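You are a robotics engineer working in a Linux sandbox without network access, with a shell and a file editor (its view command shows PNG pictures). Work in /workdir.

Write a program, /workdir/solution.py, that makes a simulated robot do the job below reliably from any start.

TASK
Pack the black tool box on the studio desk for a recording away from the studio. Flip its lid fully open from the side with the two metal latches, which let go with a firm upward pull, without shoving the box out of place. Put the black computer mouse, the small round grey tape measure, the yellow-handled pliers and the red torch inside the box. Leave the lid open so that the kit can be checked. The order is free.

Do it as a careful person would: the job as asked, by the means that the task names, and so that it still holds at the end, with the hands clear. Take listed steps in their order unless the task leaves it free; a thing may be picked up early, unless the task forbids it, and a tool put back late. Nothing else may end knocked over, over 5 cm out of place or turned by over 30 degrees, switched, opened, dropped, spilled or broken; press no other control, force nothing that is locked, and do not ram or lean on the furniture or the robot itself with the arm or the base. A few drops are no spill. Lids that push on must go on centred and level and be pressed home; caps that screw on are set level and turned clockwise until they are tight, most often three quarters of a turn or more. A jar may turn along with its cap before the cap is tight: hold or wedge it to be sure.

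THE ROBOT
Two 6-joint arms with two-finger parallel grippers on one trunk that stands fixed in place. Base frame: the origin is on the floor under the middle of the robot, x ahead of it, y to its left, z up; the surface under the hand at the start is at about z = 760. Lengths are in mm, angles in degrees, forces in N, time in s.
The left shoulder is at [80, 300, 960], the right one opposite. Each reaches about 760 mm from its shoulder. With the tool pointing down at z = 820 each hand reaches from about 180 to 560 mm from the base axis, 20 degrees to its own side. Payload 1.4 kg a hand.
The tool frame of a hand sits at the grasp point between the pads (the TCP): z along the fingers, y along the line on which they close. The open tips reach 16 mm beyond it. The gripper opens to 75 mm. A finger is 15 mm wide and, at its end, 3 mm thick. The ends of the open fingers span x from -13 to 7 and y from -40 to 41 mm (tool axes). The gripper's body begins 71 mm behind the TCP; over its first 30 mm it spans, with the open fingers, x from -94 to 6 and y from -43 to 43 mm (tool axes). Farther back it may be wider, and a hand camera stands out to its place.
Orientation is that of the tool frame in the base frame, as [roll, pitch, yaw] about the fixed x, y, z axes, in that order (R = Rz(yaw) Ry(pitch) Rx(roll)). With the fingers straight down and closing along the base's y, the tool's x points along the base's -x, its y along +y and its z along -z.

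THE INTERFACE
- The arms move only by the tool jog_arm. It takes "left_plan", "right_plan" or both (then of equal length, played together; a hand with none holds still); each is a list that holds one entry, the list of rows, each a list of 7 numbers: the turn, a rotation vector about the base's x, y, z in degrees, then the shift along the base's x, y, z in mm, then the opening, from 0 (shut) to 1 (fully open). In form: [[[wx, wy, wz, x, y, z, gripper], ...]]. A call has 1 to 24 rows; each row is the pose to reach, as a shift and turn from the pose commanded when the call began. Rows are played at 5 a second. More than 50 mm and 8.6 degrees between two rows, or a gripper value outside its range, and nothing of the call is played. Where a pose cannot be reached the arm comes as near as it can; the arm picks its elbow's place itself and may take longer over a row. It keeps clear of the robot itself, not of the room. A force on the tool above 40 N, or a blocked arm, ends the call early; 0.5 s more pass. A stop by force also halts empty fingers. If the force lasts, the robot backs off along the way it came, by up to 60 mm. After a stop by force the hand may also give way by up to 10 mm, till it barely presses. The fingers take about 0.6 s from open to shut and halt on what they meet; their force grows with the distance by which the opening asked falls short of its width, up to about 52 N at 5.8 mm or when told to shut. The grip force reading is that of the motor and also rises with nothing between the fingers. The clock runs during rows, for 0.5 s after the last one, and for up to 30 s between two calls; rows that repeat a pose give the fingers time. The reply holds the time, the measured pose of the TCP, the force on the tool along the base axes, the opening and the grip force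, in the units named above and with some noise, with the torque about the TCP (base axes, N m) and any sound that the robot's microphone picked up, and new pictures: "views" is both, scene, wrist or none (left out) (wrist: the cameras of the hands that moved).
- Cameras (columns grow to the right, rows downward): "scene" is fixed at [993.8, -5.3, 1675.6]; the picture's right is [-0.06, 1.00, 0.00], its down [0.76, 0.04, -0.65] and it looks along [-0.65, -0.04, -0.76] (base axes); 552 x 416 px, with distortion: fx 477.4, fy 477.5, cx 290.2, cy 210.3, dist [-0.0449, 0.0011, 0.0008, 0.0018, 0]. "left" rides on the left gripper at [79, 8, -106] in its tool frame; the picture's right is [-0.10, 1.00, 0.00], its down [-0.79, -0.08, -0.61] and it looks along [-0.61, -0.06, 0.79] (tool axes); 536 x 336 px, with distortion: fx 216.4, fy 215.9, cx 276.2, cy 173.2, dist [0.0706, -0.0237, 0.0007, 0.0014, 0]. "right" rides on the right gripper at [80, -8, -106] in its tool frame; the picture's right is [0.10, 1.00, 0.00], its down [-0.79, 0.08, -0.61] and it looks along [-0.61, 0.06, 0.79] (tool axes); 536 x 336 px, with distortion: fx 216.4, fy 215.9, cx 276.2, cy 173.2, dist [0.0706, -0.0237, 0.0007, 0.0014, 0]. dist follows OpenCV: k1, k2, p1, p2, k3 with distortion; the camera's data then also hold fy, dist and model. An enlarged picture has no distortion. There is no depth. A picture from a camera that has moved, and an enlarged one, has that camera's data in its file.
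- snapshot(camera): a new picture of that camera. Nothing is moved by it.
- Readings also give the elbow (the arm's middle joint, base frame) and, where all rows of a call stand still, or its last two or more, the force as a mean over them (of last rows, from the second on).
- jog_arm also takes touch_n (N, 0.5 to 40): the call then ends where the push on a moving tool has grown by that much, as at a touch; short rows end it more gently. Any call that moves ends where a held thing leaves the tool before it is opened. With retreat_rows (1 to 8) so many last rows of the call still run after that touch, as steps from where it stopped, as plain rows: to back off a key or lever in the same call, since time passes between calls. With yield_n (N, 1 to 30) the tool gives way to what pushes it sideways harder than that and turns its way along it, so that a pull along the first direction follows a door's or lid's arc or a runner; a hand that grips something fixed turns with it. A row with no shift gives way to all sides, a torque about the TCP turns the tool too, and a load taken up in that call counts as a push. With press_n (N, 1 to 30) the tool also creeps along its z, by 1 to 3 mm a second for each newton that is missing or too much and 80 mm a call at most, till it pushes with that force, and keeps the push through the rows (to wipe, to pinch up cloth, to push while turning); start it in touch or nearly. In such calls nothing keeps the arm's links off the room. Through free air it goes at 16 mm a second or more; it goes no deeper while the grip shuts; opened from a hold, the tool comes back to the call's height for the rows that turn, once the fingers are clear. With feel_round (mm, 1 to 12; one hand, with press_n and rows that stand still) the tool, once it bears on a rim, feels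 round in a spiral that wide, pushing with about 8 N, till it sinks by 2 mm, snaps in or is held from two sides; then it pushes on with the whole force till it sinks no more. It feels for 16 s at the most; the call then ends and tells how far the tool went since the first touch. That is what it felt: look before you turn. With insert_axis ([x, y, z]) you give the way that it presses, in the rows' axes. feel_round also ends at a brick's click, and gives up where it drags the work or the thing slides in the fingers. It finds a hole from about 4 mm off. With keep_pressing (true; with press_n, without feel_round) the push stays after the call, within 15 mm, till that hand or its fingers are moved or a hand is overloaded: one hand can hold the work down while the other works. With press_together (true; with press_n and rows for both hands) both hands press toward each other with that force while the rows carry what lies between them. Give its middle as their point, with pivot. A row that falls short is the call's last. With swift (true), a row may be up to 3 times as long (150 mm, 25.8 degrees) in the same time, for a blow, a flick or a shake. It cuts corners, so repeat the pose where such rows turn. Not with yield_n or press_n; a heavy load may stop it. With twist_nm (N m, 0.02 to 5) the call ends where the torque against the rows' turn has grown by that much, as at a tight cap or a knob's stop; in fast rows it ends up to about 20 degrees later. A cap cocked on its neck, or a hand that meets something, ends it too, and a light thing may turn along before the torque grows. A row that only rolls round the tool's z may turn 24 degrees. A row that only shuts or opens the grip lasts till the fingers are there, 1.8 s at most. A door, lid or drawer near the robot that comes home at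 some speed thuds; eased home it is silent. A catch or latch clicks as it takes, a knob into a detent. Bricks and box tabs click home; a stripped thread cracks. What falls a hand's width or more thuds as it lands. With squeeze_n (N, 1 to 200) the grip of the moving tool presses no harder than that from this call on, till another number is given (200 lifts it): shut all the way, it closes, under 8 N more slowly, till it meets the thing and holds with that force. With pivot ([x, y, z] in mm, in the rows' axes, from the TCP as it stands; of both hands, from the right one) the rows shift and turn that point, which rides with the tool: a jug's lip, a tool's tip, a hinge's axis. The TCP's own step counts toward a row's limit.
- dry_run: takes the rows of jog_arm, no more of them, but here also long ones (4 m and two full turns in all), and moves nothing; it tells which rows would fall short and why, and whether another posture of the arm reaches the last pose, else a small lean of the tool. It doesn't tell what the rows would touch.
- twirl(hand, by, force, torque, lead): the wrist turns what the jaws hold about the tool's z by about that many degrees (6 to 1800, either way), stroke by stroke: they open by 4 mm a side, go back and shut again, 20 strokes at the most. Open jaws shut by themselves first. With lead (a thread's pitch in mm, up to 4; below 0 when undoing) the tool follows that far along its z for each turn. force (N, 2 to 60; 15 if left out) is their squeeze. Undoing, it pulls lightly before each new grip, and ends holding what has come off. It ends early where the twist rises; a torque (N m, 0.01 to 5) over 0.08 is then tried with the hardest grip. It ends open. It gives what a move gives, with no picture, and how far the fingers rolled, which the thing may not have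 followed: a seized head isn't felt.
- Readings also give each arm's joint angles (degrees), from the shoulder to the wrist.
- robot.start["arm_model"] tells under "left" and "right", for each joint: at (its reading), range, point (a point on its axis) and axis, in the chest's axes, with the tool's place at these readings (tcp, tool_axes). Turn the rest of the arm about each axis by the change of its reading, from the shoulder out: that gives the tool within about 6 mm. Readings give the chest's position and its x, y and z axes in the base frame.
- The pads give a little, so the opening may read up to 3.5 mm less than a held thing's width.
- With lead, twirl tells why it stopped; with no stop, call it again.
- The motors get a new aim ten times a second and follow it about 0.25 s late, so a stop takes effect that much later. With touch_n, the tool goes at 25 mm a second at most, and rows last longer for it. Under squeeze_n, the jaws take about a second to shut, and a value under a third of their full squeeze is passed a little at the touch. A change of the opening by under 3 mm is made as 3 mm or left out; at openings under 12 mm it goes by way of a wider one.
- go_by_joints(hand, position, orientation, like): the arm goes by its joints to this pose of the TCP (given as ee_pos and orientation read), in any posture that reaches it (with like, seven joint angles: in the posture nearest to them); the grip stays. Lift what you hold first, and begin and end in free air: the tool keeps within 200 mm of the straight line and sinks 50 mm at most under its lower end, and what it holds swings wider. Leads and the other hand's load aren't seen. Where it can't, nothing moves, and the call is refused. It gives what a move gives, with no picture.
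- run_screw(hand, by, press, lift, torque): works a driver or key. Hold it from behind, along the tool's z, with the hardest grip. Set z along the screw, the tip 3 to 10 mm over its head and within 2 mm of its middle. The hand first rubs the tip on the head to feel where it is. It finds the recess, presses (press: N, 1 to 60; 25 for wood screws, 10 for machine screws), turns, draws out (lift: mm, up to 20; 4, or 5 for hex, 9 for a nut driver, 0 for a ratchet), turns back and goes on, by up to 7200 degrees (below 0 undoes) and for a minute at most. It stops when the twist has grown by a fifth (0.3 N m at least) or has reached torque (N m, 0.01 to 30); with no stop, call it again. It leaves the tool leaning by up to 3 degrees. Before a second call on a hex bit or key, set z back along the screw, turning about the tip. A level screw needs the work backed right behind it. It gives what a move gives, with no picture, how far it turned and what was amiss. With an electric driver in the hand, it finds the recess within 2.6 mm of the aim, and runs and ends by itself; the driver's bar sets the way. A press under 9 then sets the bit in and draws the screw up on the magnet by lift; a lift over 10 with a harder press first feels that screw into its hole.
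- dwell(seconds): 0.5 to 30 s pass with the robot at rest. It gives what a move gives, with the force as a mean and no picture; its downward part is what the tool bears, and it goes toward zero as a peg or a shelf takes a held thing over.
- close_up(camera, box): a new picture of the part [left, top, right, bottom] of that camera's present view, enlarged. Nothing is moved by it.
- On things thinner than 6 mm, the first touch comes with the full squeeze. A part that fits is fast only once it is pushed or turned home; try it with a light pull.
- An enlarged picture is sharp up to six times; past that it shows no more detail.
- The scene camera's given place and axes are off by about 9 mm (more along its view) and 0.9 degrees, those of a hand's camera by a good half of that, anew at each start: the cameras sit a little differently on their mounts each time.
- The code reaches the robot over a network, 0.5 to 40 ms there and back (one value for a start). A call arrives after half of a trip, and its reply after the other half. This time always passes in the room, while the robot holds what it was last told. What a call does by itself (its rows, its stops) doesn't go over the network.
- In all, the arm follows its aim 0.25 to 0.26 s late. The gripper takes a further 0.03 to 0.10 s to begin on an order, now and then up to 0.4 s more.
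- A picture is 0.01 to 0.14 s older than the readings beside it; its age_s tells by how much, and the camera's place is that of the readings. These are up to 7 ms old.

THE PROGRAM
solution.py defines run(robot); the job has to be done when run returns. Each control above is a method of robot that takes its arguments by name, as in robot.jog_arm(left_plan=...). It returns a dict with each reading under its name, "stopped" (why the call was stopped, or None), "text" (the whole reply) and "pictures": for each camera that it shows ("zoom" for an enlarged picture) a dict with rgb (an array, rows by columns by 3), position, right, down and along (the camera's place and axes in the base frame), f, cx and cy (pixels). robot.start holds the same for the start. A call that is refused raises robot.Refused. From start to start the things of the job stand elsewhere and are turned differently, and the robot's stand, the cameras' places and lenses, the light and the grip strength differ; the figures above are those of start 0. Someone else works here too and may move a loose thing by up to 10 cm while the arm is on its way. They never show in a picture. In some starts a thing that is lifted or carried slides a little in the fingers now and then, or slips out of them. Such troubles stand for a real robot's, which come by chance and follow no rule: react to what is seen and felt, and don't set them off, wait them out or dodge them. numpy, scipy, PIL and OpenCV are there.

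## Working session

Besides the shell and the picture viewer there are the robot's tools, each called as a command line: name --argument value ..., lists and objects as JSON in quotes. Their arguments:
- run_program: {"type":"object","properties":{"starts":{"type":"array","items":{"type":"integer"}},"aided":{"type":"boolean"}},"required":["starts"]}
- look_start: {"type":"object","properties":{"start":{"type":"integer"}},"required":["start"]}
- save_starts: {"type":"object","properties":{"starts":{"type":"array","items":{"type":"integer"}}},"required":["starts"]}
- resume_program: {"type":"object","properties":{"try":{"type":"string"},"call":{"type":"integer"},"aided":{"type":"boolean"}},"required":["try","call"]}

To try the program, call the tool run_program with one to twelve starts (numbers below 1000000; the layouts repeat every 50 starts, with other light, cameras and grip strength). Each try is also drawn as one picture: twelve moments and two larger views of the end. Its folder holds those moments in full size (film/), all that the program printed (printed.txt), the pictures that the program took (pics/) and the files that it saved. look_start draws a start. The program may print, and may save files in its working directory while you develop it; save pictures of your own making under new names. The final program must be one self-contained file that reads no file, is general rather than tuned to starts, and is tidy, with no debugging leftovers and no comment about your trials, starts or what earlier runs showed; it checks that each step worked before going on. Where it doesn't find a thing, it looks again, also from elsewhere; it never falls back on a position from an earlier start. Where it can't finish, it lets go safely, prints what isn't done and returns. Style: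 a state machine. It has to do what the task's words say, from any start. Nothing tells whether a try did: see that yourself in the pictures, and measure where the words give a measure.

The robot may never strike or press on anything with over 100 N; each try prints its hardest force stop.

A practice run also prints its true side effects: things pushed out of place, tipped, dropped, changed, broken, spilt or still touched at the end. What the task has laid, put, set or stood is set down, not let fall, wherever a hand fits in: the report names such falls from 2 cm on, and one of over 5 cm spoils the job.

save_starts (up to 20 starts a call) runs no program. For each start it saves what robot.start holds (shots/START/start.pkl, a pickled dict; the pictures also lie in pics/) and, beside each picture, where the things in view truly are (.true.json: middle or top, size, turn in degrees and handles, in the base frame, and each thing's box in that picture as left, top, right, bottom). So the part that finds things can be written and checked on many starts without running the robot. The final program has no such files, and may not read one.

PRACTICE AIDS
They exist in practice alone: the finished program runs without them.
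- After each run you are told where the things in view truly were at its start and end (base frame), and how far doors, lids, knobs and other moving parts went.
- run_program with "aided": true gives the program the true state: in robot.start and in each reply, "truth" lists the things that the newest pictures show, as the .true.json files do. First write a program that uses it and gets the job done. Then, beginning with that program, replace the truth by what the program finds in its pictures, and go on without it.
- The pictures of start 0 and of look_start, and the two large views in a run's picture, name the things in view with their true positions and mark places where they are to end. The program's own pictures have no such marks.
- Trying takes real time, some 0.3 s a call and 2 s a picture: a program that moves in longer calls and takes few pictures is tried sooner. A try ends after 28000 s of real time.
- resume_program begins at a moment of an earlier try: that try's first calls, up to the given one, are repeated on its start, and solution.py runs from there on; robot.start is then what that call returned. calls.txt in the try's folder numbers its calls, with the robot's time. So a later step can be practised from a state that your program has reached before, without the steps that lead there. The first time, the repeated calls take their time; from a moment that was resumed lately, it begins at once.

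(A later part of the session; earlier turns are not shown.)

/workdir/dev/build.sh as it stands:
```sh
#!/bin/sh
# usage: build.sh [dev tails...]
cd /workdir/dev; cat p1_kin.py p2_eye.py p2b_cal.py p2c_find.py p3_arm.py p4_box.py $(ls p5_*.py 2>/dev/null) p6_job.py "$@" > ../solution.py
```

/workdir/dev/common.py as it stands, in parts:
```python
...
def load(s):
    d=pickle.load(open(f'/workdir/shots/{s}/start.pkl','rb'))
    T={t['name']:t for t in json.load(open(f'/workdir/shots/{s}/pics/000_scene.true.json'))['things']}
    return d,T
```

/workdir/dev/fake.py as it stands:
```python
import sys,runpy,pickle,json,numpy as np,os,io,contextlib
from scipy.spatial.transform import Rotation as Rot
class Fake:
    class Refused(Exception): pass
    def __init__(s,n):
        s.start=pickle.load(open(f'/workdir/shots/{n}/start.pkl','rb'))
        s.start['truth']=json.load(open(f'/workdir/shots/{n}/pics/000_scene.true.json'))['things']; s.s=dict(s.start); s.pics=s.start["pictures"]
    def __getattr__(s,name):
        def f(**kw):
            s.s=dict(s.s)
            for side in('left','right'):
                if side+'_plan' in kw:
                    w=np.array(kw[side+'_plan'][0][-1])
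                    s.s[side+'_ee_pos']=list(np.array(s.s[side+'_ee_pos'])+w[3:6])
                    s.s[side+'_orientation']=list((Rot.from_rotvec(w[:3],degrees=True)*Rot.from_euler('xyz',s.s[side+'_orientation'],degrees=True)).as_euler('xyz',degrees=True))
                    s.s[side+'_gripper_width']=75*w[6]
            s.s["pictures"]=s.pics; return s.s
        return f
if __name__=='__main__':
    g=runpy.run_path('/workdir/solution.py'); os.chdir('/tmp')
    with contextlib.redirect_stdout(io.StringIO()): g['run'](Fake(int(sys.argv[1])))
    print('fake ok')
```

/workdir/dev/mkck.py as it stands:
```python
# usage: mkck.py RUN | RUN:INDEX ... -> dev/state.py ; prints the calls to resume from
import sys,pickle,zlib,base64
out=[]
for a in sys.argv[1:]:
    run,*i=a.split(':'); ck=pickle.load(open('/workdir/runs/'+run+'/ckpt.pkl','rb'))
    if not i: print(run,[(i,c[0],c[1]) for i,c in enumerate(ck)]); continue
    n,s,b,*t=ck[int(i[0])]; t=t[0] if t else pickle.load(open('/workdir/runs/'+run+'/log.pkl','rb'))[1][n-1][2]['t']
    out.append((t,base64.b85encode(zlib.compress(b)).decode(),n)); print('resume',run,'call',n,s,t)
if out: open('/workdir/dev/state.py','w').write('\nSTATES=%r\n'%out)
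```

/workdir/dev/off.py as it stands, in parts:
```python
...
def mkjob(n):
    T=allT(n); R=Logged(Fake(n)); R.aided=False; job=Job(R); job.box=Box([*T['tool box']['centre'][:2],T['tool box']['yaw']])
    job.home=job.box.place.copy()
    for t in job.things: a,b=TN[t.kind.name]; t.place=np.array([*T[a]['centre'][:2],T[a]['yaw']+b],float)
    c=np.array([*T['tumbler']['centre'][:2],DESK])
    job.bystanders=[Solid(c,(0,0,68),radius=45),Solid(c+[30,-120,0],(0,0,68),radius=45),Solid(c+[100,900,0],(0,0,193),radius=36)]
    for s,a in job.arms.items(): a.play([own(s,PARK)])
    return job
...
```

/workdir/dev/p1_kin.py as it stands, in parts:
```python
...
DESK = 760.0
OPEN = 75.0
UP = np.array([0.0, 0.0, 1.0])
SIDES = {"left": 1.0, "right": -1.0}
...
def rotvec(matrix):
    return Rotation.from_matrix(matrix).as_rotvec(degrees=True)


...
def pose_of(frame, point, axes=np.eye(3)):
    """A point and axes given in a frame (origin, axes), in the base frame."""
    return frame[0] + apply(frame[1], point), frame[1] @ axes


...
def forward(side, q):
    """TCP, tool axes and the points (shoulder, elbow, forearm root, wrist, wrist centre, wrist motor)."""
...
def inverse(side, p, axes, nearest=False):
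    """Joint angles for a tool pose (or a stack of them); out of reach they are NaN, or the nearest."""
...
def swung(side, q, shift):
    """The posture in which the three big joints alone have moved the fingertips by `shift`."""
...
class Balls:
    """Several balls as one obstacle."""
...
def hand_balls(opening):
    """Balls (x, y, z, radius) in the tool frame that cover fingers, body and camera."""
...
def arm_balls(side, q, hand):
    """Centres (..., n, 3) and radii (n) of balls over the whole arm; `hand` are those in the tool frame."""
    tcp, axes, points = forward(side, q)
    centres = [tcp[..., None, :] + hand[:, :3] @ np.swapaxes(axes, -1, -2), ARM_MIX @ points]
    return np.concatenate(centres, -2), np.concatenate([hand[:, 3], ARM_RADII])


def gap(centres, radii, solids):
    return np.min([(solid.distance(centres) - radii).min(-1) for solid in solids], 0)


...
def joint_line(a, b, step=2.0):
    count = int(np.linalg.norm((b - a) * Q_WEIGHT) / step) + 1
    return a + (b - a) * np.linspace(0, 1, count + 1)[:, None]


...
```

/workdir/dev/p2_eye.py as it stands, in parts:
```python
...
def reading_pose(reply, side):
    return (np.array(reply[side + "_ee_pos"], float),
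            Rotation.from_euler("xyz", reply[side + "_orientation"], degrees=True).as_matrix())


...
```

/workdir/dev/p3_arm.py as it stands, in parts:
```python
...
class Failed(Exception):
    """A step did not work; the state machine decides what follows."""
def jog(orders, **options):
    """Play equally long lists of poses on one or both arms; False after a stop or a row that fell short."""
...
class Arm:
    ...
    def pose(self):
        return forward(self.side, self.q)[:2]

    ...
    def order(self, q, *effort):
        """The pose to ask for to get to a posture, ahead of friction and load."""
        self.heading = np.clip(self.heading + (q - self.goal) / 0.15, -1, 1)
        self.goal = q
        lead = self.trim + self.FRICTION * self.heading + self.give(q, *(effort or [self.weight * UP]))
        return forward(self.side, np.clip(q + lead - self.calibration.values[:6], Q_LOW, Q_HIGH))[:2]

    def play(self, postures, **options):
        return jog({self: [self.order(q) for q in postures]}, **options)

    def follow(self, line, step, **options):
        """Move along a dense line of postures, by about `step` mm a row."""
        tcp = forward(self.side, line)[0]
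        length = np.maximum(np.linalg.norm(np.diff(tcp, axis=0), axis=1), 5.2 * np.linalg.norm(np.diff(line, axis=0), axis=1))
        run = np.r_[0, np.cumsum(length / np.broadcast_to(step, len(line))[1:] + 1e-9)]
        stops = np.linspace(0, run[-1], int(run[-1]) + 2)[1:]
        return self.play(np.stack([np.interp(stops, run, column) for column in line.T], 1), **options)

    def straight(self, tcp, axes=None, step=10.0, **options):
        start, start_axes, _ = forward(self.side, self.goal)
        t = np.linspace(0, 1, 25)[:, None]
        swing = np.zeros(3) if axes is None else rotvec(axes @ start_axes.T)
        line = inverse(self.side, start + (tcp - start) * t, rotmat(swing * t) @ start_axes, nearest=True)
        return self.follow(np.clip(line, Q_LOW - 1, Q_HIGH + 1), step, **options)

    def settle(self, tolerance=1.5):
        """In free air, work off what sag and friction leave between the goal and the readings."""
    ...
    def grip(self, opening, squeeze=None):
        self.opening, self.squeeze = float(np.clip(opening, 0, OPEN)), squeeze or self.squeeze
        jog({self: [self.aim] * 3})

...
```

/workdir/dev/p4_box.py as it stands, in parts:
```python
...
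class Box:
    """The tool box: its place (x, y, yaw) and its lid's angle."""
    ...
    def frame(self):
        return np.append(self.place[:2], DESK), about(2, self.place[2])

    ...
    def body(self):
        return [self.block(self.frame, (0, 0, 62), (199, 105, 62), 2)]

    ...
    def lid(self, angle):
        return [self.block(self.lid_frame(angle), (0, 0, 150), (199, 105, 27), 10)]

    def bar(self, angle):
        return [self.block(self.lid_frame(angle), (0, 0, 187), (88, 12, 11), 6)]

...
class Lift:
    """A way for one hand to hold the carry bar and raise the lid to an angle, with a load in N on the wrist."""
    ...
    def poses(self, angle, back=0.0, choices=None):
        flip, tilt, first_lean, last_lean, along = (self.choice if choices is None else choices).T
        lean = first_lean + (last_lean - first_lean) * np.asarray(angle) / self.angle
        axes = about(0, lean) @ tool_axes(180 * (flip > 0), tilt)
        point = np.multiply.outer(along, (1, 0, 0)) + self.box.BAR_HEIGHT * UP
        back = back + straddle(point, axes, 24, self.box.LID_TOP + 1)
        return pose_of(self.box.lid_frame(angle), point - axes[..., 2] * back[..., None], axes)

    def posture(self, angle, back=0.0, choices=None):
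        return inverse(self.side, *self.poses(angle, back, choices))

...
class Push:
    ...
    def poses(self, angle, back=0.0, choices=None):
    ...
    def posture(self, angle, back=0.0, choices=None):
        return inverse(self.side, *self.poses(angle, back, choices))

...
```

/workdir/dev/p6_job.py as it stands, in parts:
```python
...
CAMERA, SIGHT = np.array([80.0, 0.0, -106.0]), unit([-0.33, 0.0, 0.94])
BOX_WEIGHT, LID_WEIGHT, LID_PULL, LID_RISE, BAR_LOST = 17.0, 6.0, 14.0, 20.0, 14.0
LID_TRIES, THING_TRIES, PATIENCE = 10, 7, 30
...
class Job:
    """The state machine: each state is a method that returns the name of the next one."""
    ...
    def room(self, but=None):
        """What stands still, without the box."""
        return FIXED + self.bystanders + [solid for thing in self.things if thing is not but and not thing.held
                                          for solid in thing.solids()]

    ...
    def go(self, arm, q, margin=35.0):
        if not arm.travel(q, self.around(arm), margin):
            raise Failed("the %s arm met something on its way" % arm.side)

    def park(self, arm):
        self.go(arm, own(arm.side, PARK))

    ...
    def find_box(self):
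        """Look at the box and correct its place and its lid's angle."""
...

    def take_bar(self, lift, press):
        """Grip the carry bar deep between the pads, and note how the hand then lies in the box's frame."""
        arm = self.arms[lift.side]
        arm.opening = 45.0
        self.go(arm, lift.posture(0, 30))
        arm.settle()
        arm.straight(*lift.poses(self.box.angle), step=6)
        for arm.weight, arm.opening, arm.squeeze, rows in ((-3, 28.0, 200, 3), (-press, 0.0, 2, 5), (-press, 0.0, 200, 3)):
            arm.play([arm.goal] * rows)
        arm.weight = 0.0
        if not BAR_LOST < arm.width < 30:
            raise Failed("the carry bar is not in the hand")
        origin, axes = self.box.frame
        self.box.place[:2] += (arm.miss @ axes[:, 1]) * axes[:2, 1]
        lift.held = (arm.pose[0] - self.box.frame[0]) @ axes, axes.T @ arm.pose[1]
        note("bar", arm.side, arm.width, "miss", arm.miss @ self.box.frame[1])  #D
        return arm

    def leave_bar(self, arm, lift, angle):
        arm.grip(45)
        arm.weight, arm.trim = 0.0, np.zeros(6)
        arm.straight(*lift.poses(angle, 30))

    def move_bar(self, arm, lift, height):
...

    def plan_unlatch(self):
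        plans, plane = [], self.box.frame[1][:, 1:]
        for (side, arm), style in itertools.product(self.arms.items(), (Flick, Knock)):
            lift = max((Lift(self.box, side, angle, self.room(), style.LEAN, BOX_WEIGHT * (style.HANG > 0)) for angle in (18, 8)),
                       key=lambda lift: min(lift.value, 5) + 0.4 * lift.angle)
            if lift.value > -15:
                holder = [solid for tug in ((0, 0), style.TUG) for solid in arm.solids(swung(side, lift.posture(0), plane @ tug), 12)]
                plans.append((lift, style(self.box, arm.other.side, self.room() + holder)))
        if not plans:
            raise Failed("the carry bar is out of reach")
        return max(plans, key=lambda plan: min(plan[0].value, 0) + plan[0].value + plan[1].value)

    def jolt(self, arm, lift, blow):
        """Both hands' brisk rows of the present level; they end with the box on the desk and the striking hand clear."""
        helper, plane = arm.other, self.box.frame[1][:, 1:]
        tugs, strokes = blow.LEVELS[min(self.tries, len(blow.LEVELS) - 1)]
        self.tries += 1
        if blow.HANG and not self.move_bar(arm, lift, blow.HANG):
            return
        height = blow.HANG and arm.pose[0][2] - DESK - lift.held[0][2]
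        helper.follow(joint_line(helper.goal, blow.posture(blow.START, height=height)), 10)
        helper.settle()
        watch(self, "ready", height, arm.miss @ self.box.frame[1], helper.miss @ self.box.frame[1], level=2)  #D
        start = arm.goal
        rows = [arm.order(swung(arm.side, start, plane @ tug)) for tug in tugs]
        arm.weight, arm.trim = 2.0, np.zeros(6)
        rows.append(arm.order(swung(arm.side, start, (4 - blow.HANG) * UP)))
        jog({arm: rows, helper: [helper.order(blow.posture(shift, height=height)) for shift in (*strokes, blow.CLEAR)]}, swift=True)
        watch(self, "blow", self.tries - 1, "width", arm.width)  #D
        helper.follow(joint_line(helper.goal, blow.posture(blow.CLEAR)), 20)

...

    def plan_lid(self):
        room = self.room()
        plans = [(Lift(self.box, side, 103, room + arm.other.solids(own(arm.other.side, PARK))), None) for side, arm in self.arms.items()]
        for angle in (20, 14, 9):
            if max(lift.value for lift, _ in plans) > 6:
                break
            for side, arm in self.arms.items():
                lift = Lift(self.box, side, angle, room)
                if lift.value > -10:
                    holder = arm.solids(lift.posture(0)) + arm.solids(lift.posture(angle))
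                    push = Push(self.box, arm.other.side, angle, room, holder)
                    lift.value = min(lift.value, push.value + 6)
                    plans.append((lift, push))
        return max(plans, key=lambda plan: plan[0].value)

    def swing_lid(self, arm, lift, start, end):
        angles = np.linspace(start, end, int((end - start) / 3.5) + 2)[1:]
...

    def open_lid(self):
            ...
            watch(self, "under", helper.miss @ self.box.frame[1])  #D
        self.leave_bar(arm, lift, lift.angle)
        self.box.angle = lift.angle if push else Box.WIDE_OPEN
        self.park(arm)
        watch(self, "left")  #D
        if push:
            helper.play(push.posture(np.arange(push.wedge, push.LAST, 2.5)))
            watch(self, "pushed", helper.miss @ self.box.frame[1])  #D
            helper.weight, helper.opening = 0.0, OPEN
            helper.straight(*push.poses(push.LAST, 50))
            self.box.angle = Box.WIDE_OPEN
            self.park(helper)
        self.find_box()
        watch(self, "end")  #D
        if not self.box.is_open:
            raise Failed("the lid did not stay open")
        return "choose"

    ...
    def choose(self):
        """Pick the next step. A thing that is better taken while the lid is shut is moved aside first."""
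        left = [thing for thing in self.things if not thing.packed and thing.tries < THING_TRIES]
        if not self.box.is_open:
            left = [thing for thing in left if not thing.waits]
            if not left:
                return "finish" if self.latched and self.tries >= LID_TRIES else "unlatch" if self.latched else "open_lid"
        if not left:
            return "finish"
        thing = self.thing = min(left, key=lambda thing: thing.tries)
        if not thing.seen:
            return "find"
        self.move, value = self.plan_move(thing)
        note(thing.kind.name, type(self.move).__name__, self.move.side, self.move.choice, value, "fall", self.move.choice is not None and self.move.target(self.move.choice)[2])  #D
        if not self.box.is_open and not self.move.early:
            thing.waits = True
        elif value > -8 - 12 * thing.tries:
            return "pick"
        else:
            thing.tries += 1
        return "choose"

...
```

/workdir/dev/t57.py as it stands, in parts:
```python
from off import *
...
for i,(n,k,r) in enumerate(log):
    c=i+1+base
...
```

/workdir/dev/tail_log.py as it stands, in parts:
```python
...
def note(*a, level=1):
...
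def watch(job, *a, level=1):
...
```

```bash
cd /workdir/dev; export OMP_NUM_THREADS=1; python3 t57.py 044_start16 55 75 48 | cut -c1-90; echo; python3 t57.py 044_start16 104 122 48 | cut -c1-130; echo;  python3 t57.py 044_start16 139 161 48 | cut -c1-90
```

```text
55 l n3 ask[ -4  -4 -13] at[  0  -3 204] F[0 4 6] w28 
56 l n5 ask[ -6  -6 -17] at[  0  -2 202] F[-3 -5  4] w25 
57 l n3 ask[0 0 0] at[  0  -1 203] F[0 4 8] w22 
58 l n6 ask[ 24  25 119] at[  0  -1 212] F[ -2  -6 -18] w22 
60 l n4 ask[-19 -13 -84] at[ -2  -2 205] F[2 7 3] w22 
61 l n2 ask[-1 -2 -4] at[ -2  -2 204] F[-2 -8 -3] w22 
62 l n4 ask[16 12 63] at[ -1  -3 208] F[ -3  -7 -17] w22 
63 l n3 ask[ 1 -1  4] at[ -1  -3 208] F[ -3  -8 -16] w22 
64 l n3 ask[0 0 0] at[ -1  -3 208] F[ -2  -4 -14] w22 
65 l n3 ask[0 0 0] at[ -1  -3 208] F[ -2  -3 -14] w22 
66 l n3 ask[0 0 0] at[ -1  -3 208] F[ -2  -3 -13] w22 
67 l n3 ask[0 0 0] at[ -1  -3 208] F[ -2  -2 -14] w22 
68 l n3 ask[0 0 0] at[ -1  -3 208] F[ -1  -3 -13] w22 
69 l n4 ask[-15  -9 -64] at[ -2  -3 205] F[2 6 4] w22 
70 l n2 ask[-2 -2 -4] at[ -2  -3 204] F[-2 -6 -3] w22 
71 l n11 ask[ 19  11 112] at[ -3  -3 234] F[ -3  -8 -20] w22 
72 l n2 ask[2 1 4] at[ 13   7 322] F[0 1 0] w0 STOP
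73 l n3 ask[0 0 0] at[ 13   7 321] F[ 0  0 -1] w45 
74 l n9 ask[-21 -14 -91] at[ -5  -8 236] F[ 1 -4  1] w45 

104 l n2 ask[-3  2 -1] at[ -2   1 204] F[-1  1  1] w22 
105 l n12 ask[ 21   8 114] at[  0  -2 236] F[ -3  -8 -20] w22 
106 r n7 ask[ -1  39 -33] at[  -4 -121  111] F[ 3 -1  4] w0 
107 r n1 ask[ 1  0 -1] at[  -5 -121  110] F[ 3 -2  0] w0 
109 l n3 ask[ -17   -6 -103] at[  1  18 251] F[-3 -6  4] w19 r n3 ask[  0 -41  32] at[  -8 -164  135] F[-3  0 -1] w0 
111 r n1 ask[-1  0  7] at[  -6 -163  140] F[-6  2 -5] w0 
112 l n12 ask[-1 -4 -6] at[  1  15 251] F[-1  4 11] w18 
113 l n2 ask[  1 -11   0] at[  1  13 250] F[-2  2 10] w18 
114 l n2 ask[  1 -10   0] at[  1  11 249] F[-2  2  8] w18 
115 l n2 ask[ 0 -8  0] at[  1   9 248] F[-3  5  7] w18 
116 l n2 ask[ 2 -3  7] at[  1   8 248] F[-3  6  5] w18 
117 l n2 ask[ 2 -1  9] at[  2   7 248] F[-6  0  0] w18 
118 l n3 ask[-6 42 28] at[  0  11 251] F[0 2 2] w18 
119 l n4 ask[13 22 85] at[  2  33 273] F[  0   2 -10] w13 
120 l n3 ask[0 0 0] at[ 15  30 322] F[-1  0 -1] w45 
121 l n15 ask[ -18  -26 -100] at[ -1   2 237] F[ -3 -13  -6] w45 

139 l n3 ask[ -4  -4 -13] at[ -5 -33 208] F[0 1 3] w28 
140 l n5 ask[ -6  -6 -16] at[ -6 -33 207] F[-1 -4  5] w25 
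141 l n3 ask[0 0 0] at[ -6 -32 207] F[-2 -4  4] w22 
142 l n18 ask[ 4 47 29] at[ -8 -17 208] F[ -2 -14  -3] w22 
143 l n2 ask[-1 15  0] at[ -8 -11 208] F[ -3 -14  -3] w22 
144 l n2 ask[-1 10  0] at[ -8  -6 208] F[ -2 -11  -1] w22 
145 l n2 ask[-2  2 -9] at[ -8  -2 207] F[ -1 -11   3] w22 
146 l n2 ask[  5 -35   7] at[ -7  -4 209] F[-1 -4 -1] w22 
147 l n4 ask[17  3 61] at[ -6  -4 213] F[ 2  3 -9] w22 
148 l n3 ask[ 1 -1  9] at[ -6  -4 213] F[  2   4 -10] w22 
149 l n3 ask[0 0 1] at[ -6  -4 213] F[  0   2 -12] w22 
150 l n3 ask[0 0 0] at[ -6  -4 213] F[  1   1 -11] w22 
151 l n3 ask[0 0 0] at[ -5  -5 213] F[ -2  -6 -15] w22 
152 l n3 ask[ 1 -1 -2] at[ -5  -4 214] F[ 4 12 -7] w22 
153 l n3 ask[ 1  1 -2] at[ -5  -6 214] F[  0   0 -11] w22 
154 l n11 ask[-20   5 -62] at[ -6  -7 208] F[2 7 4] w22 
155 l n2 ask[-2  8  0] at[ -7  -5 209] F[-1 -7 -2] w22 
156 l n2 ask[-1  7  0] at[ -8  -5 208] F[-2 -9 -2] w22 
157 l n2 ask[-1  6  0] at[ -8  -2 208] F[-1 -8 -1] w22 
158 l n2 ask[  4 -27  -4] at[ -7  -3 209] F[-1 -4 -2] w22 
159 l n10 ask[ 17  12 110] at[  6  15 316] F[-1 -2 -1] w0 STOP
160 l n3 ask[0 0 0] at[  6  15 316] F[-1  1  1] w45 
161 l n13 ask[-19 -25 -80] at[-11 -11 235] F[2 9 3] w45 
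```

```bash
cd /workdir/dev; cat > x11.py <<'EOF'

def experiment(self):
    R = self.robot
    def sync():
        R.snapshot(camera='scene'); T, T0 = R.T['tool box'], R.T0['tool box']
        self.box.place = self.home + np.append((np.array(T['centre']) - T0['centre'])[:2], T['yaw'] - T0['yaw']); self.box.angle = 1.0
    sync()
    for a in self.arms.values(): self.park(a); self.park(a)
    lift = max((Lift(self.box, side, 20, self.room()) for side in SIDES), key=lambda l: l.value)
    note("lift", lift.side, lift.angle, lift.choice, round(lift.value))
    B = self.box.frame[1]
    for mode, squeeze, pull, torque, steps in VARIANTS:
        sync()
        arm = self.take_bar(lift, 4); p0, a0 = arm.pose
        arm.squeeze = squeeze; out = []; arm.play([arm.q] * 3)
        for k in range(steps):
            arm.trim = np.zeros(6)
            q = arm.q if mode == 'all' else inverse(arm.side, arm.pose[0], a0, nearest=True) if mode == 'pos' else inverse(arm.side, p0, a0) if mode == 'none' else lift.posture(torque * (k + 1))
            jog({arm: [arm.order(q, pull * UP, -B[:, 0] * (torque if mode != 'arc' else 0))] * 3})
            d = (arm.pose[0] - p0) @ B
            out.append('%d/%d/%d' % (d[2], d[1], -rotvec(arm.pose[1] @ a0.T) @ B[:, 0]))
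            if d[2] > 26: break
        watch(self, mode, squeeze, pull, torque, ' '.join(out), arm.width)
        arm.weight = 0.0; arm.squeeze = 8
        arm.follow(joint_line(arm.q, lift.posture(2)), 8)
        self.leave_bar(arm, lift, 0)
    watch(self, 'end')
    raise SystemExit
Job.experiment = experiment
VARIANTS = (('pos', 12, 11, 0, 4), ('pos', 20, 14, 0, 4), ('all', 200, 12, 0.7, 5), ('all', 20, 13, 0.3, 4), ('arc', 20, 7, 5, 3), ('arc', 12, 7, 5, 3), ('none', 28, 19, 0, 1))
EOF
python3 mkck.py 042_start16:1 038_start7:6; echo "VERBOSE=1; BEGIN='experiment'; DEV_PATIENCE=0" >> state.py; ./build.sh state.py tail_log.py x11.py
```

```text
resume 042_start16 call 99 choose 179.3
resume 038_start7 call 48 unlatch 85.2
```

resume_program --try "042_start16" --call 99 --aided true

```text
start 16: the program ran to its end; ended at 322 s after 120 calls; force stops 0; side effects: none; picture: runs/045_start16/film.png
truly, at the start (base frame, mm): tool box lid middle [521.0, 53.0, 927.0], turned to -0.0 degrees (shut 0.0, open 105.0); computer mouse middle [575.0, -288.0, 779.0], turned -112.0 degrees; tool box middle [522.0, 53.0, 821.0], turned -93.0 degrees; tape measure middle [283.0, 50.0, 793.0], turned 47.0 degrees; pliers middle [321.0, -333.0, 768.0], turned 122.0 degrees; torch middle [298.0, -154.0, 782.0], turned -164.0 degrees; tumbler middle [540.0, -460.0, 806.0], turned -90.0 degrees; notepad middle [430.0, 480.0, 764.0], turned -90.0 degrees; mug middle [570.0, -580.0, 807.0], turned -30.0 degrees; controller stop key middle [720.0, -302.0, 794.0], slid to -0.0 (shut 0.0, open 3.0); controller undo key middle [720.0, -336.0, 794.0], slid to -0.0 (shut 0.0, open 3.0); controller play key middle [720.0, -268.0, 794.0], slid to -0.0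 (shut 0.0, open 3.0); controller bounce key middle [720.0, -370.0, 794.0], slid to -0.0 (shut 0.0, open 3.0); controller record key middle [720.0, -234.0, 794.0], slid to -0.0 (shut 0.0, open 3.0); controller arm key middle [720.0, -200.0, 794.0], slid to -0.0 (shut 0.0, open 3.0); water bottle middle [640.0, 440.0, 866.0], turned -90.0 degrees
truly, at the end (base frame, mm): tool box lid middle [493.0, 49.0, 931.0], turned to 2.4 degrees (shut 0.0, open 105.0); computer mouse middle [575.0, -288.0, 779.0], turned -112.0 degrees; tool box middle [492.0, 49.0, 822.0], turned -89.0 degrees; tape measure middle [283.0, 50.0, 793.0], turned 47.0 degrees; pliers middle [321.0, -333.0, 768.0], turned 122.0 degrees; torch middle [298.0, -154.0, 782.0], turned -164.0 degrees; interface monitor knob middle [844.0, 5.0, 821.0], turned to 67.5 degrees (shut 0.0, open 270.0); tumbler middle [540.0, -460.0, 806.0], turned -90.0 degrees; controller arm key middle [720.0, -200.0, 794.0], slid to -0.0 (shut 0.0, open 3.0); audio interface middle [840.0, 50.0, 785.0], turned -85.0 degrees; controller record key middle [720.0, -234.0, 794.0], slid to -0.0 (shut 0.0, open 3.0); mug middle [570.0, -580.0, 807.0], turned -30.0 degrees; water bottle middle [640.0, 440.0, 866.0], turned -90.0 degrees; controller play key middle [720.0, -268.0, 794.0], slid to -0.0 (shut 0.0, open 3.0)
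truly, parts that move: tool box lid turns from 0 (shut) to 105 (open) degrees: -0 at the start, -0 to 24.1 on the way, 2.4 at the end; controller stop key slides from 0 (shut) to 3 (open) mm: -0 at the start, -0 to -0 on the way, -0 at the end; controller undo key slides from 0 (shut) to 3 (open) mm: -0 at the start, -0 to -0 on the way, -0 at the end; controller play key slides from 0 (shut) to 3 (open) mm: -0 at the start, -0 to -0 on the way, -0 at the end; controller bounce key slides from 0 (shut) to 3 (open) mm: -0 at the start, -0 to -0 on the way, -0 at the end; controller record key slides from 0 (shut) to 3 (open) mm: -0 at the start, -0 to -0 on the way, -0 at the end; controller arm key slides from 0 (shut) to 3 (open) mm: -0 at the start, -0 to -0 on the way, -0 at the end; interface mute key slides from 0 (shut) to 3 (open) mm: -0 at the start, -0 to -0 on the way, -0 at the end
== 99 experiment t 179
  anchor left [-23. -16.  27.] [ 2.4  4.5 -2. ]
  anchor right [ 0.3  2.6 26.7] [ 4.2  0.9 -3.4]
lift left 20 [  0.1 -15.7  11.9  33.8  -0.7] 14
bar left 22.2 miss [-1.4  0.4 -0.2]
  call 118 STOP row 3 (left hand): the held thing left the tool
119 pos 12 11 0 23/11/-3 89/26/-9 0.0 | lid 2.4 z 1 9 box [-5.  1.] 1.0
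bar left 22.2 miss [-0.8  0.7  0.4]
  call 133 STOP row 3 (left hand): the held thing left the tool
134 pos 20 14 0 11/4/-2 68/19/-8 0.0 | lid 2.4 z 1 9 box [ -4.9 -14. ] 2.0
bar left 22.2 miss [-1.6  0.8  0. ]
151 all 200 12 0.7 4/0/0 6/0/0 6/0/0 7/-1/0 7/-1/0 22.2 | lid 4.0 z 1 15 box [ -6.2 -20.9] 3.0
bar left 22.2 miss [-4.1 -0.2  0.4]
168 all 20 13 0.3 6/2/-1 11/5/-2 22/12/-4 40/26/-8 18.7 | lid 23.0 z 1 83 box [ -4.6 -23.9] 3.0
bar left 22.2 miss [-2.8  0.5 -0.1]
184 arc 20 7 5 10/4/0 16/9/0 29/20/-1 21.1 | lid 16.4 z 1 61 box [ -4.7 -24.9] 3.0
bar left 22.2 miss [-2.4  0.3 -0. ]
199 arc 12 7 5 10/5/0 18/12/0 29/21/-2 21.1 | lid 17.0 z 1 63 box [ -4.6 -23.9] 3.0
bar left 22.2 miss [-2.5  0.6 -0.1]
215 none 28 19 0 42/25/-9 18.5 | lid 24.1 z 1 87 box [  3.2 -30.1] 4.0
219 end | lid 2.4 z 1 9 box [  3.2 -30.1] 4.0
```

```bash
cd /workdir/dev; export OMP_NUM_THREADS=1; python3 - <<'EOF'
from off import *
s,log=pickle.load(open('../runs/044_start16/log.pkl','rb'))
job=mkjob(16); job.box.place+=(-7,-10,4)
for c in range(428,441):
    n,k,r=log[c-49]
    if n!='jog_arm': continue
    q=inverse('right',*reading_pose(r,'right'),nearest=True); ql=inverse('left',*reading_pose(r,'left'),nearest=True)
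    cen,rad=arm_balls('right',q,hand_balls(0)); lc,lr=arm_balls('left',ql,hand_balls(45))
    arm=slice(35,None)
    print(c,[x for x in k if 'plan' in x],len(list(k.values())[0][0]),q,'wrist',forward('right',q)[2][3:].round().astype(int).tolist(),'other %.0f'%gap(cen[arm],rad[arm],[Balls(lc,lr)]),'body %.0f'%gap(cen[arm],rad[arm],job.box.body()),'lid105 %.0f'%gap(cen[arm],rad[arm],job.box.lid(105)),'own cam %.0f'%gap(cen[34:35],rad[34:35],[Balls(cen[39:47],rad[39:47])]),[l for l in r['text'].split('\n') if 'leant' in l])
EOF
```

```text
428 ['right_plan'] 9 [ 60.3  44.5 107.9 -47.2 -60.3 -79.2] wrist [[244, 23, 959], [280, 85, 939], [290, 104, 1020]] other 97 body 107 lid105 309 own cam 48 []
429 ['right_plan'] 4 [ 59.4  43.9 107.4 -55.2 -60.  -86.6] wrist [[250, 21, 964], [287, 85, 957], [292, 92, 1040]] other 95 body 108 lid105 305 own cam 47 []
431 ['left_plan'] 3 [ 59.4  43.8 107.4 -55.  -60.  -86.5] wrist [[250, 21, 965], [287, 85, 957], [292, 93, 1040]] other 94 body 108 lid105 306 own cam 47 []
432 ['left_plan'] 6 [ 59.4  43.8 107.4 -55.  -60.  -86.6] wrist [[250, 21, 965], [287, 85, 957], [292, 93, 1040]] other 91 body 108 lid105 306 own cam 47 []
433 ['left_plan'] 22 [ 59.5  43.8 107.4 -54.8 -60.  -86.5] wrist [[250, 22, 965], [287, 85, 957], [292, 93, 1040]] other 233 body 108 lid105 306 own cam 47 []
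435 ['right_plan'] 24 [  43.2   63.7   62.3  -61.7  -39.4 -107. ] wrist [[417, 35, 982], [466, 81, 1014], [439, 56, 1089]] other 317 body 56 lid105 147 own cam 75 []
436 ['right_plan'] 4 [  40.9   75.3   43.4  -58.7  -36.2 -108.6] wrist [[452, 40, 962], [501, 82, 999], [469, 55, 1072]] other 334 body 36 lid105 110 own cam 79 []
438 ['right_plan'] 15 [  43.3   69.1   64.1  -71.5  -38.8 -109.7] wrist [[414, 34, 930], [461, 78, 965], [432, 51, 1039]] other 331 body 4 lid105 139 own cam 76 ['the right forearm leant on something, up to 4 N']
439 ['right_plan'] 24 [  5.4  21.2  76.8   8.1 -18.5 -51. ] wrist [[425, -266, 1232], [495, -259, 1211], [519, -257, 1292]] other 512 body 308 lid105 215 own cam 102 []
440 ['right_plan'] 13 [-30.2 -10.7  90.3  76.2  -1.9  -1.2] wrist [[234, -401, 1323], [260, -416, 1255], [326, -455, 1290]] other 488 body 382 lid105 472 own cam 97 []
```

```bash
cd /workdir/dev; python3 - <<'EOF'
def sub(f,a,b):
    s=open(f).read(); assert s.count(a)==1,(f,a); open(f,'w').write(s.replace(a,b))
s=open('p6_job.py').read()
a=s.index('    def take_bar(self, lift, press):'); b=s.index('    def plan_unlatch(self):')
s=s[:a]+'''    def come_to_bar(self, lift):
        arm = self.arms[lift.side]
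        arm.opening = 50.0
        self.go(arm, lift.posture(0, 30))
        arm.settle()
        return arm

    def take_bar(self, arm, lift, press=4):
        """Grip the carry bar deep between the pads, and note how the hand then lies in the box's frame."""
        arm.weight, arm.opening, arm.squeeze = 0.0, 50.0, 200
        arm.straight(*lift.poses(1), step=6)
        for arm.weight, arm.opening, arm.squeeze, rows in ((-3, 28.0, 200, 3), (-press, 0.0, 2, 5), (-press, 0.0, 200, 3)):
            arm.play([arm.goal] * rows)
        self.check_bar(arm)
        origin, axes = self.box.frame
        self.box.place[:2] += (arm.miss @ axes[:, 1]) * axes[:2, 1]
        lift.held = (arm.pose[0] - self.box.frame[0]) @ axes, axes.T @ arm.pose[1]
        note("bar", arm.side, arm.width, "miss", arm.miss @ self.box.frame[1], level=2)  #D

    def check_bar(self, arm):
        if not 14 < arm.width < 30:
            raise Failed("the carry bar is not in the hand")

    def leave_bar(self, arm, lift, angle):
        arm.grip(50)
        arm.weight, arm.trim = 0.0, np.zeros(6)
        arm.straight(*lift.poses(angle, 30))

    def move_bar(self, arm, lift, height):
        """Bring the bar over the box's own place, with the box hanging by `height` or sliding on the desk.

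        False if it comes up too easily for the whole box to hang from it.
        """
        tcp, axes = pose_of(Box(self.home).frame, *lift.held)
        arm.weight, arm.trim = BOX_WEIGHT * (height > 0), np.zeros(6)
        aim = inverse(arm.side, tcp + (height or 2) * UP, axes, nearest=True)
        arm.follow(joint_line(arm.q, aim), 8)
        for _ in range(8):
            miss = arm.miss * (1, 1, height > 0)
            note("  move_bar", height, arm.miss @ self.box.frame[1], arm.width, level=3)  #D
            self.check_bar(arm)
            if miss[2] > 12:
                return False
            if np.linalg.norm(miss) < (4 if height else 7):
                break
            arm.trim = np.clip(arm.trim + swung(arm.side, aim, -0.7 * miss) - aim, -8, 8)
            arm.play([aim] * 2)
        self.box.place = self.home + np.append((arm.pose[0] - tcp)[:2], rotvec(arm.pose[1] @ axes.T)[2])
        return True

    def lower_bar(self, arm, lift):
        """Let the bar down in a grip that it can turn in, and tell from the hand where the box then stands."""
        self.check_bar(arm)
        tcp, axes = pose_of(self.box.frame, *lift.held)
        arm.weight, arm.trim = 0.0, np.zeros(6)
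        arm.squeeze = 10 if arm.pose[0][2] > tcp[2] + LID_RISE else arm.squeeze
        arm.follow(joint_line(arm.q, inverse(arm.side, tcp, axes, nearest=True)), 8)
        arm.play([arm.goal] * 3)
        self.check_bar(arm)
        self.box.place[:2] += arm.miss[:2]

    def set_back(self, arm, lift):
        """Where the box has shifted, draw it back to its own place by the bar."""
        if np.linalg.norm((self.box.place - self.home) * (1, 1, 2)) > 12:
            self.move_bar(arm, lift, 0)
            arm.trim = np.zeros(6)
            arm.play([arm.q] * 2)

    def lid_comes(self, arm, lift):
        """Pull on the bar in a light grip, too weakly for the whole box; True if the lid comes up."""
        arm.squeeze, arm.trim = 18, np.zeros(6)
        for arm.weight in (7, 10, 12):
            arm.play([lift.posture(6)] * 5)
            self.check_bar(arm)
            rise = arm.pose[0][2] - DESK - lift.held[0][2]
            note("  pull", arm.weight, "rise", round(rise), arm.width, level=2 - (arm.weight == 12 or rise > LID_RISE))  #D
            if rise > LID_RISE:
                return True
        return False

'''+s[b:]
a=s.index('    def jolt(self'); b=s.index('    def plan_lid(self):')
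s=s[:a]+'''    def jolt(self, arm, lift, blow, level):
        """Both hands' brisk rows; they end with the box on the desk and the striking hand clear."""
        helper, plane = arm.other, self.box.frame[1][:, 1:]
        tugs, strokes = blow.LEVELS[min(level, len(blow.LEVELS) - 1)]
        if blow.HANG and not self.move_bar(arm, lift, blow.HANG):
            return
        height = blow.HANG and arm.pose[0][2] - DESK - lift.held[0][2]
        helper.follow(joint_line(helper.goal, blow.posture(blow.START, height=height)), 10)
        helper.settle()
        watch(self, "ready", height, arm.miss @ self.box.frame[1], helper.miss @ self.box.frame[1], level=2)  #D
        self.check_bar(arm)
        start = arm.goal
        rows = [arm.order(swung(arm.side, start, plane @ tug)) for tug in tugs]
        arm.weight, arm.trim = 2.0, np.zeros(6)
        rows.append(arm.order(swung(arm.side, start, (4 - blow.HANG) * UP)))
        jog({arm: rows, helper: [helper.order(blow.posture(shift, height=height)) for shift in (*strokes, blow.CLEAR)]}, swift=True)
        watch(self, "blow", level, "width", arm.width)  #D
        helper.follow(joint_line(helper.goal, blow.posture(blow.CLEAR)), 20)

    def unlatch(self):
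        """One hand pulls the carry bar up firmly. Where that only lifts the box, the other one jolts it, harder each time."""
        lift, blow = self.plan_unlatch()
        note("lift", lift.side, lift.angle, lift.choice, round(lift.value), type(blow).__name__, blow.choice, round(blow.value))  #D
        helper = self.arms[blow.side]
        self.park(helper.other)
        helper.opening = 0.0
        self.go(helper, blow.posture(blow.CLEAR), 25)
        arm = self.come_to_bar(lift)
        while True:
            self.take_bar(arm, lift)
            self.set_back(arm, lift)
            self.latched = not (self.tries and self.lid_comes(arm, lift))
            self.lower_bar(arm, lift)
            if not self.latched or self.tries > LID_TRIES:
                break
            self.take_bar(arm, lift, 7)
            if self.tries:
                self.jolt(arm, lift, blow, self.tries - 1)
            else:
                self.move_bar(arm, lift, 10)
                watch(self, "pulled", arm.miss @ self.box.frame[1], level=2)  #D
            self.tries += 1
            self.lower_bar(arm, lift)
        self.leave_bar(arm, lift, 0)
        watch(self, "set back", self.box.place - self.home, "latched", self.latched)  #D
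        self.find_box()
        return "choose"

'''+s[b:]
s=s.replace('BOX_WEIGHT, LID_WEIGHT, LID_PULL, LID_RISE, BAR_LOST = 17.0, 6.0, 14.0, 20.0, 14.0','BOX_WEIGHT, LID_WEIGHT, LID_RISE = 17.0, 6.0, 15.0')
open('p6_job.py','w').write(s)
sub('p6_job.py','''        arm = self.take_bar(lift, 4)
        if not self.lid_comes(arm, lift):
            self.set_back(arm, lift)
            self.leave_bar(arm, lift, 0)
            self.latched = True
            raise Failed("the lid does not come up")
        arm.squeeze = 20
        self.swing_lid(arm, lift, min(lift.angle, 12), lift.angle)
''','''        arm = self.come_to_bar(lift)
        self.take_bar(arm, lift)
        self.latched = not self.lid_comes(arm, lift)
        if self.latched:
            self.lower_bar(arm, lift)
            raise Failed("the lid does not come up")
        self.swing_lid(arm, lift, min(lift.angle, 9), lift.angle)
        self.check_bar(arm) if push else None
''')
sub('p6_job.py','''            helper.weight, helper.opening = 0.0, OPEN
            helper.straight(*push.poses(push.LAST, 50))
''','''            helper.weight = 0.0
            helper.straight(helper.pose[0] - 25 * self.box.frame[1][:, 1])
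            helper.opening = OPEN
''')
sub('p6_job.py','self.latched and self.tries >= LID_TRIES','self.latched and self.tries > LID_TRIES')
sub('p6_job.py','''            arm.weight, arm.trim = 0.0, np.zeros(6)
            arm.grip(arm.width + 13)
''','''            arm.weight, arm.trim, arm.opening = 0.0, np.zeros(6), min(arm.width + 13, OPEN)
            arm.play([arm.q] * 3)
''')
EOF
grep -n "BAR_LOST\|has_risen" p6_job.py; python3 mkck.py 032_start16:1 038_start7:6 038_start34:9 032_start19:1; echo "VERBOSE=2; END='pick'" >> state.py; ./build.sh state.py tail_log.py
```

```text
resume 032_start16 call 48 unlatch 85.2
resume 038_start7 call 48 unlatch 85.2
resume 038_start34 call 79 unlatch 156.4
resume 032_start19 call 48 unlatch 84.5
```

```bash
cd /workdir/dev; sed -i 's/        self.check_bar(arm) if push else None/        self.check_bar(arm)/' p6_job.py; ./build.sh state.py tail_log.py; python3 -c "import ast;ast.parse(open('/workdir/solution.py').read())"
```

```text
(no output)
```

resume_program --try "032_start16" --call 48 --aided true

```text
start 16: the program ran to its end; ended at 345 s after 103 calls; force stops 0; side effects: none; picture: runs/046_start16/film.png
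truly, at the start (base frame, mm): tool box lid middle [521.0, 53.0, 927.0], turned to -0.0 degrees (shut 0.0, open 105.0); computer mouse middle [575.0, -288.0, 779.0], turned -112.0 degrees; tool box middle [522.0, 53.0, 821.0], turned -93.0 degrees; tape measure middle [283.0, 50.0, 793.0], turned 47.0 degrees; pliers middle [321.0, -333.0, 768.0], turned 122.0 degrees; torch middle [298.0, -154.0, 782.0], turned -164.0 degrees; tumbler middle [540.0, -460.0, 806.0], turned -90.0 degrees; notepad middle [430.0, 480.0, 764.0], turned -90.0 degrees; mug middle [570.0, -580.0, 807.0], turned -30.0 degrees; controller stop key middle [720.0, -302.0, 794.0], slid to -0.0 (shut 0.0, open 3.0); controller undo key middle [720.0, -336.0, 794.0], slid to -0.0 (shut 0.0, open 3.0); controller play key middle [720.0, -268.0, 794.0], slid to -0.0 (shut 0.0, open 3.0); controller bounce key middle [720.0, -370.0, 794.0], slid to -0.0 (shut 0.0, open 3.0); controller record key middle [720.0, -234.0, 794.0], slid to -0.0 (shut 0.0, open 3.0); controller arm key middle [720.0, -200.0, 794.0], slid to -0.0 (shut 0.0, open 3.0); water bottle middle [640.0, 440.0, 866.0], turned -90.0 degrees
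truly, at the end (base frame, mm): tool box lid middle [685.0, 51.0, 977.0], turned to 105.0 degrees (shut 0.0, open 105.0); computer mouse middle [575.0, -288.0, 779.0], turned -112.0 degrees; tool box middle [510.0, 59.0, 822.0], turned -93.0 degrees; tape measure middle [283.0, 50.0, 793.0], turned 47.0 degrees; pliers middle [321.0, -333.0, 768.0], turned 122.0 degrees; torch middle [298.0, -154.0, 782.0], turned -164.0 degrees; controller arm key middle [720.0, -200.0, 794.0], slid to -0.0 (shut 0.0, open 3.0); controller record key middle [720.0, -234.0, 794.0], slid to -0.0 (shut 0.0, open 3.0); controller play key middle [720.0, -268.0, 794.0], slid to -0.0 (shut 0.0, open 3.0); controller stop key middle [720.0, -302.0, 794.0], slid to -0.0 (shut 0.0, open 3.0); tumbler middle [540.0, -460.0, 806.0], turned -90.0 degrees; controller undo key middle [720.0, -336.0, 794.0], slid to -0.0 (shut 0.0, open 3.0)
truly, parts that move: tool box lid turns from 0 (shut) to 105 (open) degrees: -0 at the start, -0 to 105 on the way, 105 at the end; controller stop key slides from 0 (shut) to 3 (open) mm: -0 at the start, -0 to -0 on the way, -0 at the end; controller undo key slides from 0 (shut) to 3 (open) mm: -0 at the start, -0 to -0 on the way, -0 at the end; controller play key slides from 0 (shut) to 3 (open) mm: -0 at the start, -0 to -0 on the way, -0 at the end; controller bounce key slides from 0 (shut) to 3 (open) mm: -0 at the start, -0 to -0 on the way, -0 at the end; controller record key slides from 0 (shut) to 3 (open) mm: -0 at the start, -0 to -0 on the way, -0 at the end; controller arm key slides from 0 (shut) to 3 (open) mm: -0 at the start, -0 to -0 on the way, -0 at the end; interface monitor knob turns from 0 (shut) to 270 (open) degrees: 67.5 at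 the start, 67.5 to 67.5 on the way, 67.5 at the end
== 48 unlatch t 85
lift left 18 [  0.5 -10.8   7.9  32.2  -1.1] 15 Flick [ -0.    1.   10.1 -89.8] 6
bar left 22.0 miss [-0.3 -1.4 -4.4]
bar left 22.0 miss [-2.1 -0.1 -5.2]
67 pulled [-0.  -1.2 -0.6] | lid 0.1 z 2 5 box [-2. -2.] 0.0
bar left 22.0 miss [-2.5  0.  -3.9]
  pull 7 rise 3 22.2
  pull 10 rise 4 22.2
  pull 12 rise 5 22.2
bar left 22.0 miss [-3.3 -0.8 -5. ]
87 ready 35.06 [-1.2 -0.5 -0.7] [-0.6 -0.3  0.4] | lid 0.1 z 28 31 box [-7.  -1.2] 0.0
89 blow 0 width 18.9 | lid 28.0 z 1 100 box [ -5.6 -16.2] 2.0
bar left 22.2 miss [-1.8 -0.5  0.1]
  pull 7 rise 8 22.2
  pull 10 rise 11 22.2
  pull 12 rise 18 22.0
104 set back [-9.3  3.1 -0. ] latched False | lid 2.4 z 1 9 box [ -5.7 -10.2] 0.0
box fit [-1.7  4.7 -0.5] 2.17 0.36 0.16
== 109 choose t 187
pliers Packing right [  0.6 -10.6   0.3  -3.2  90.   47.7 -22.9  18.9 -78.7 -10.5   2.9] 23.01 fall 0.95
== 110 choose t 187
torch Staging left [  0.1  12.6 -15.2 -22.   90.  260.3 -41.6 135. ] 6.51 fall 0.0
== 111 choose t 187
mouse Packing left [ -0.1  -7.5  -1.8   2.   90.   91.6 -14.8  13.1  83.5  -7.3  -2. ] 18.65 fall 0.17
== 112 choose t 187
tape measure Packing left [ -0.7  -9.   -2.7  -0.1  88.5 103.3 -27.9  29.6  80.3  -9.   -3.7] 23.17 fall 0.18
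== 113 choose t 187
== 114 open_lid t 187
lift left 20 [  0.3 -13.7   8.7  32.2  -1.2] 15 (array([ 0.6, -6.1,  2.6, -2.1, -6.7, 23. , 90.1]), 22)
bar left 22.2 miss [-1.6  1.5 -0.5]
  pull 7 rise 12 22.2
  pull 10 rise 16 22.2
130 lifted 20.9 [-2.7  1.8 -0.2] | lid 20.2 z 1 74 box [ -5.6 -10.2] 0.0
133 under [-1.6 -0.3  1.9] | lid 20.4 z 1 74 box [ -5.6 -10.2] 0.0
137 left | lid 20.4 z 1 74 box [ -5.6 -10.2] 0.0
140 pushed [ 3.6 -5.1 20.5] | lid 105.0 z 1 199 box [ -5.6 -12.2] 0.0
box fit [-2.1 -2.6  1.5] 100.91 0.37 0.17
149 end | lid 105.0 z 1 199 box [ -5.9 -12.1] 0.0
== 150 choose t 338
pliers Packing right [ -0.9 -18.7  -0.   -2.4  89.7   4.3 -25.3  14.8 -78.6 -18.9   3.7] 22.7 fall 1.35
```

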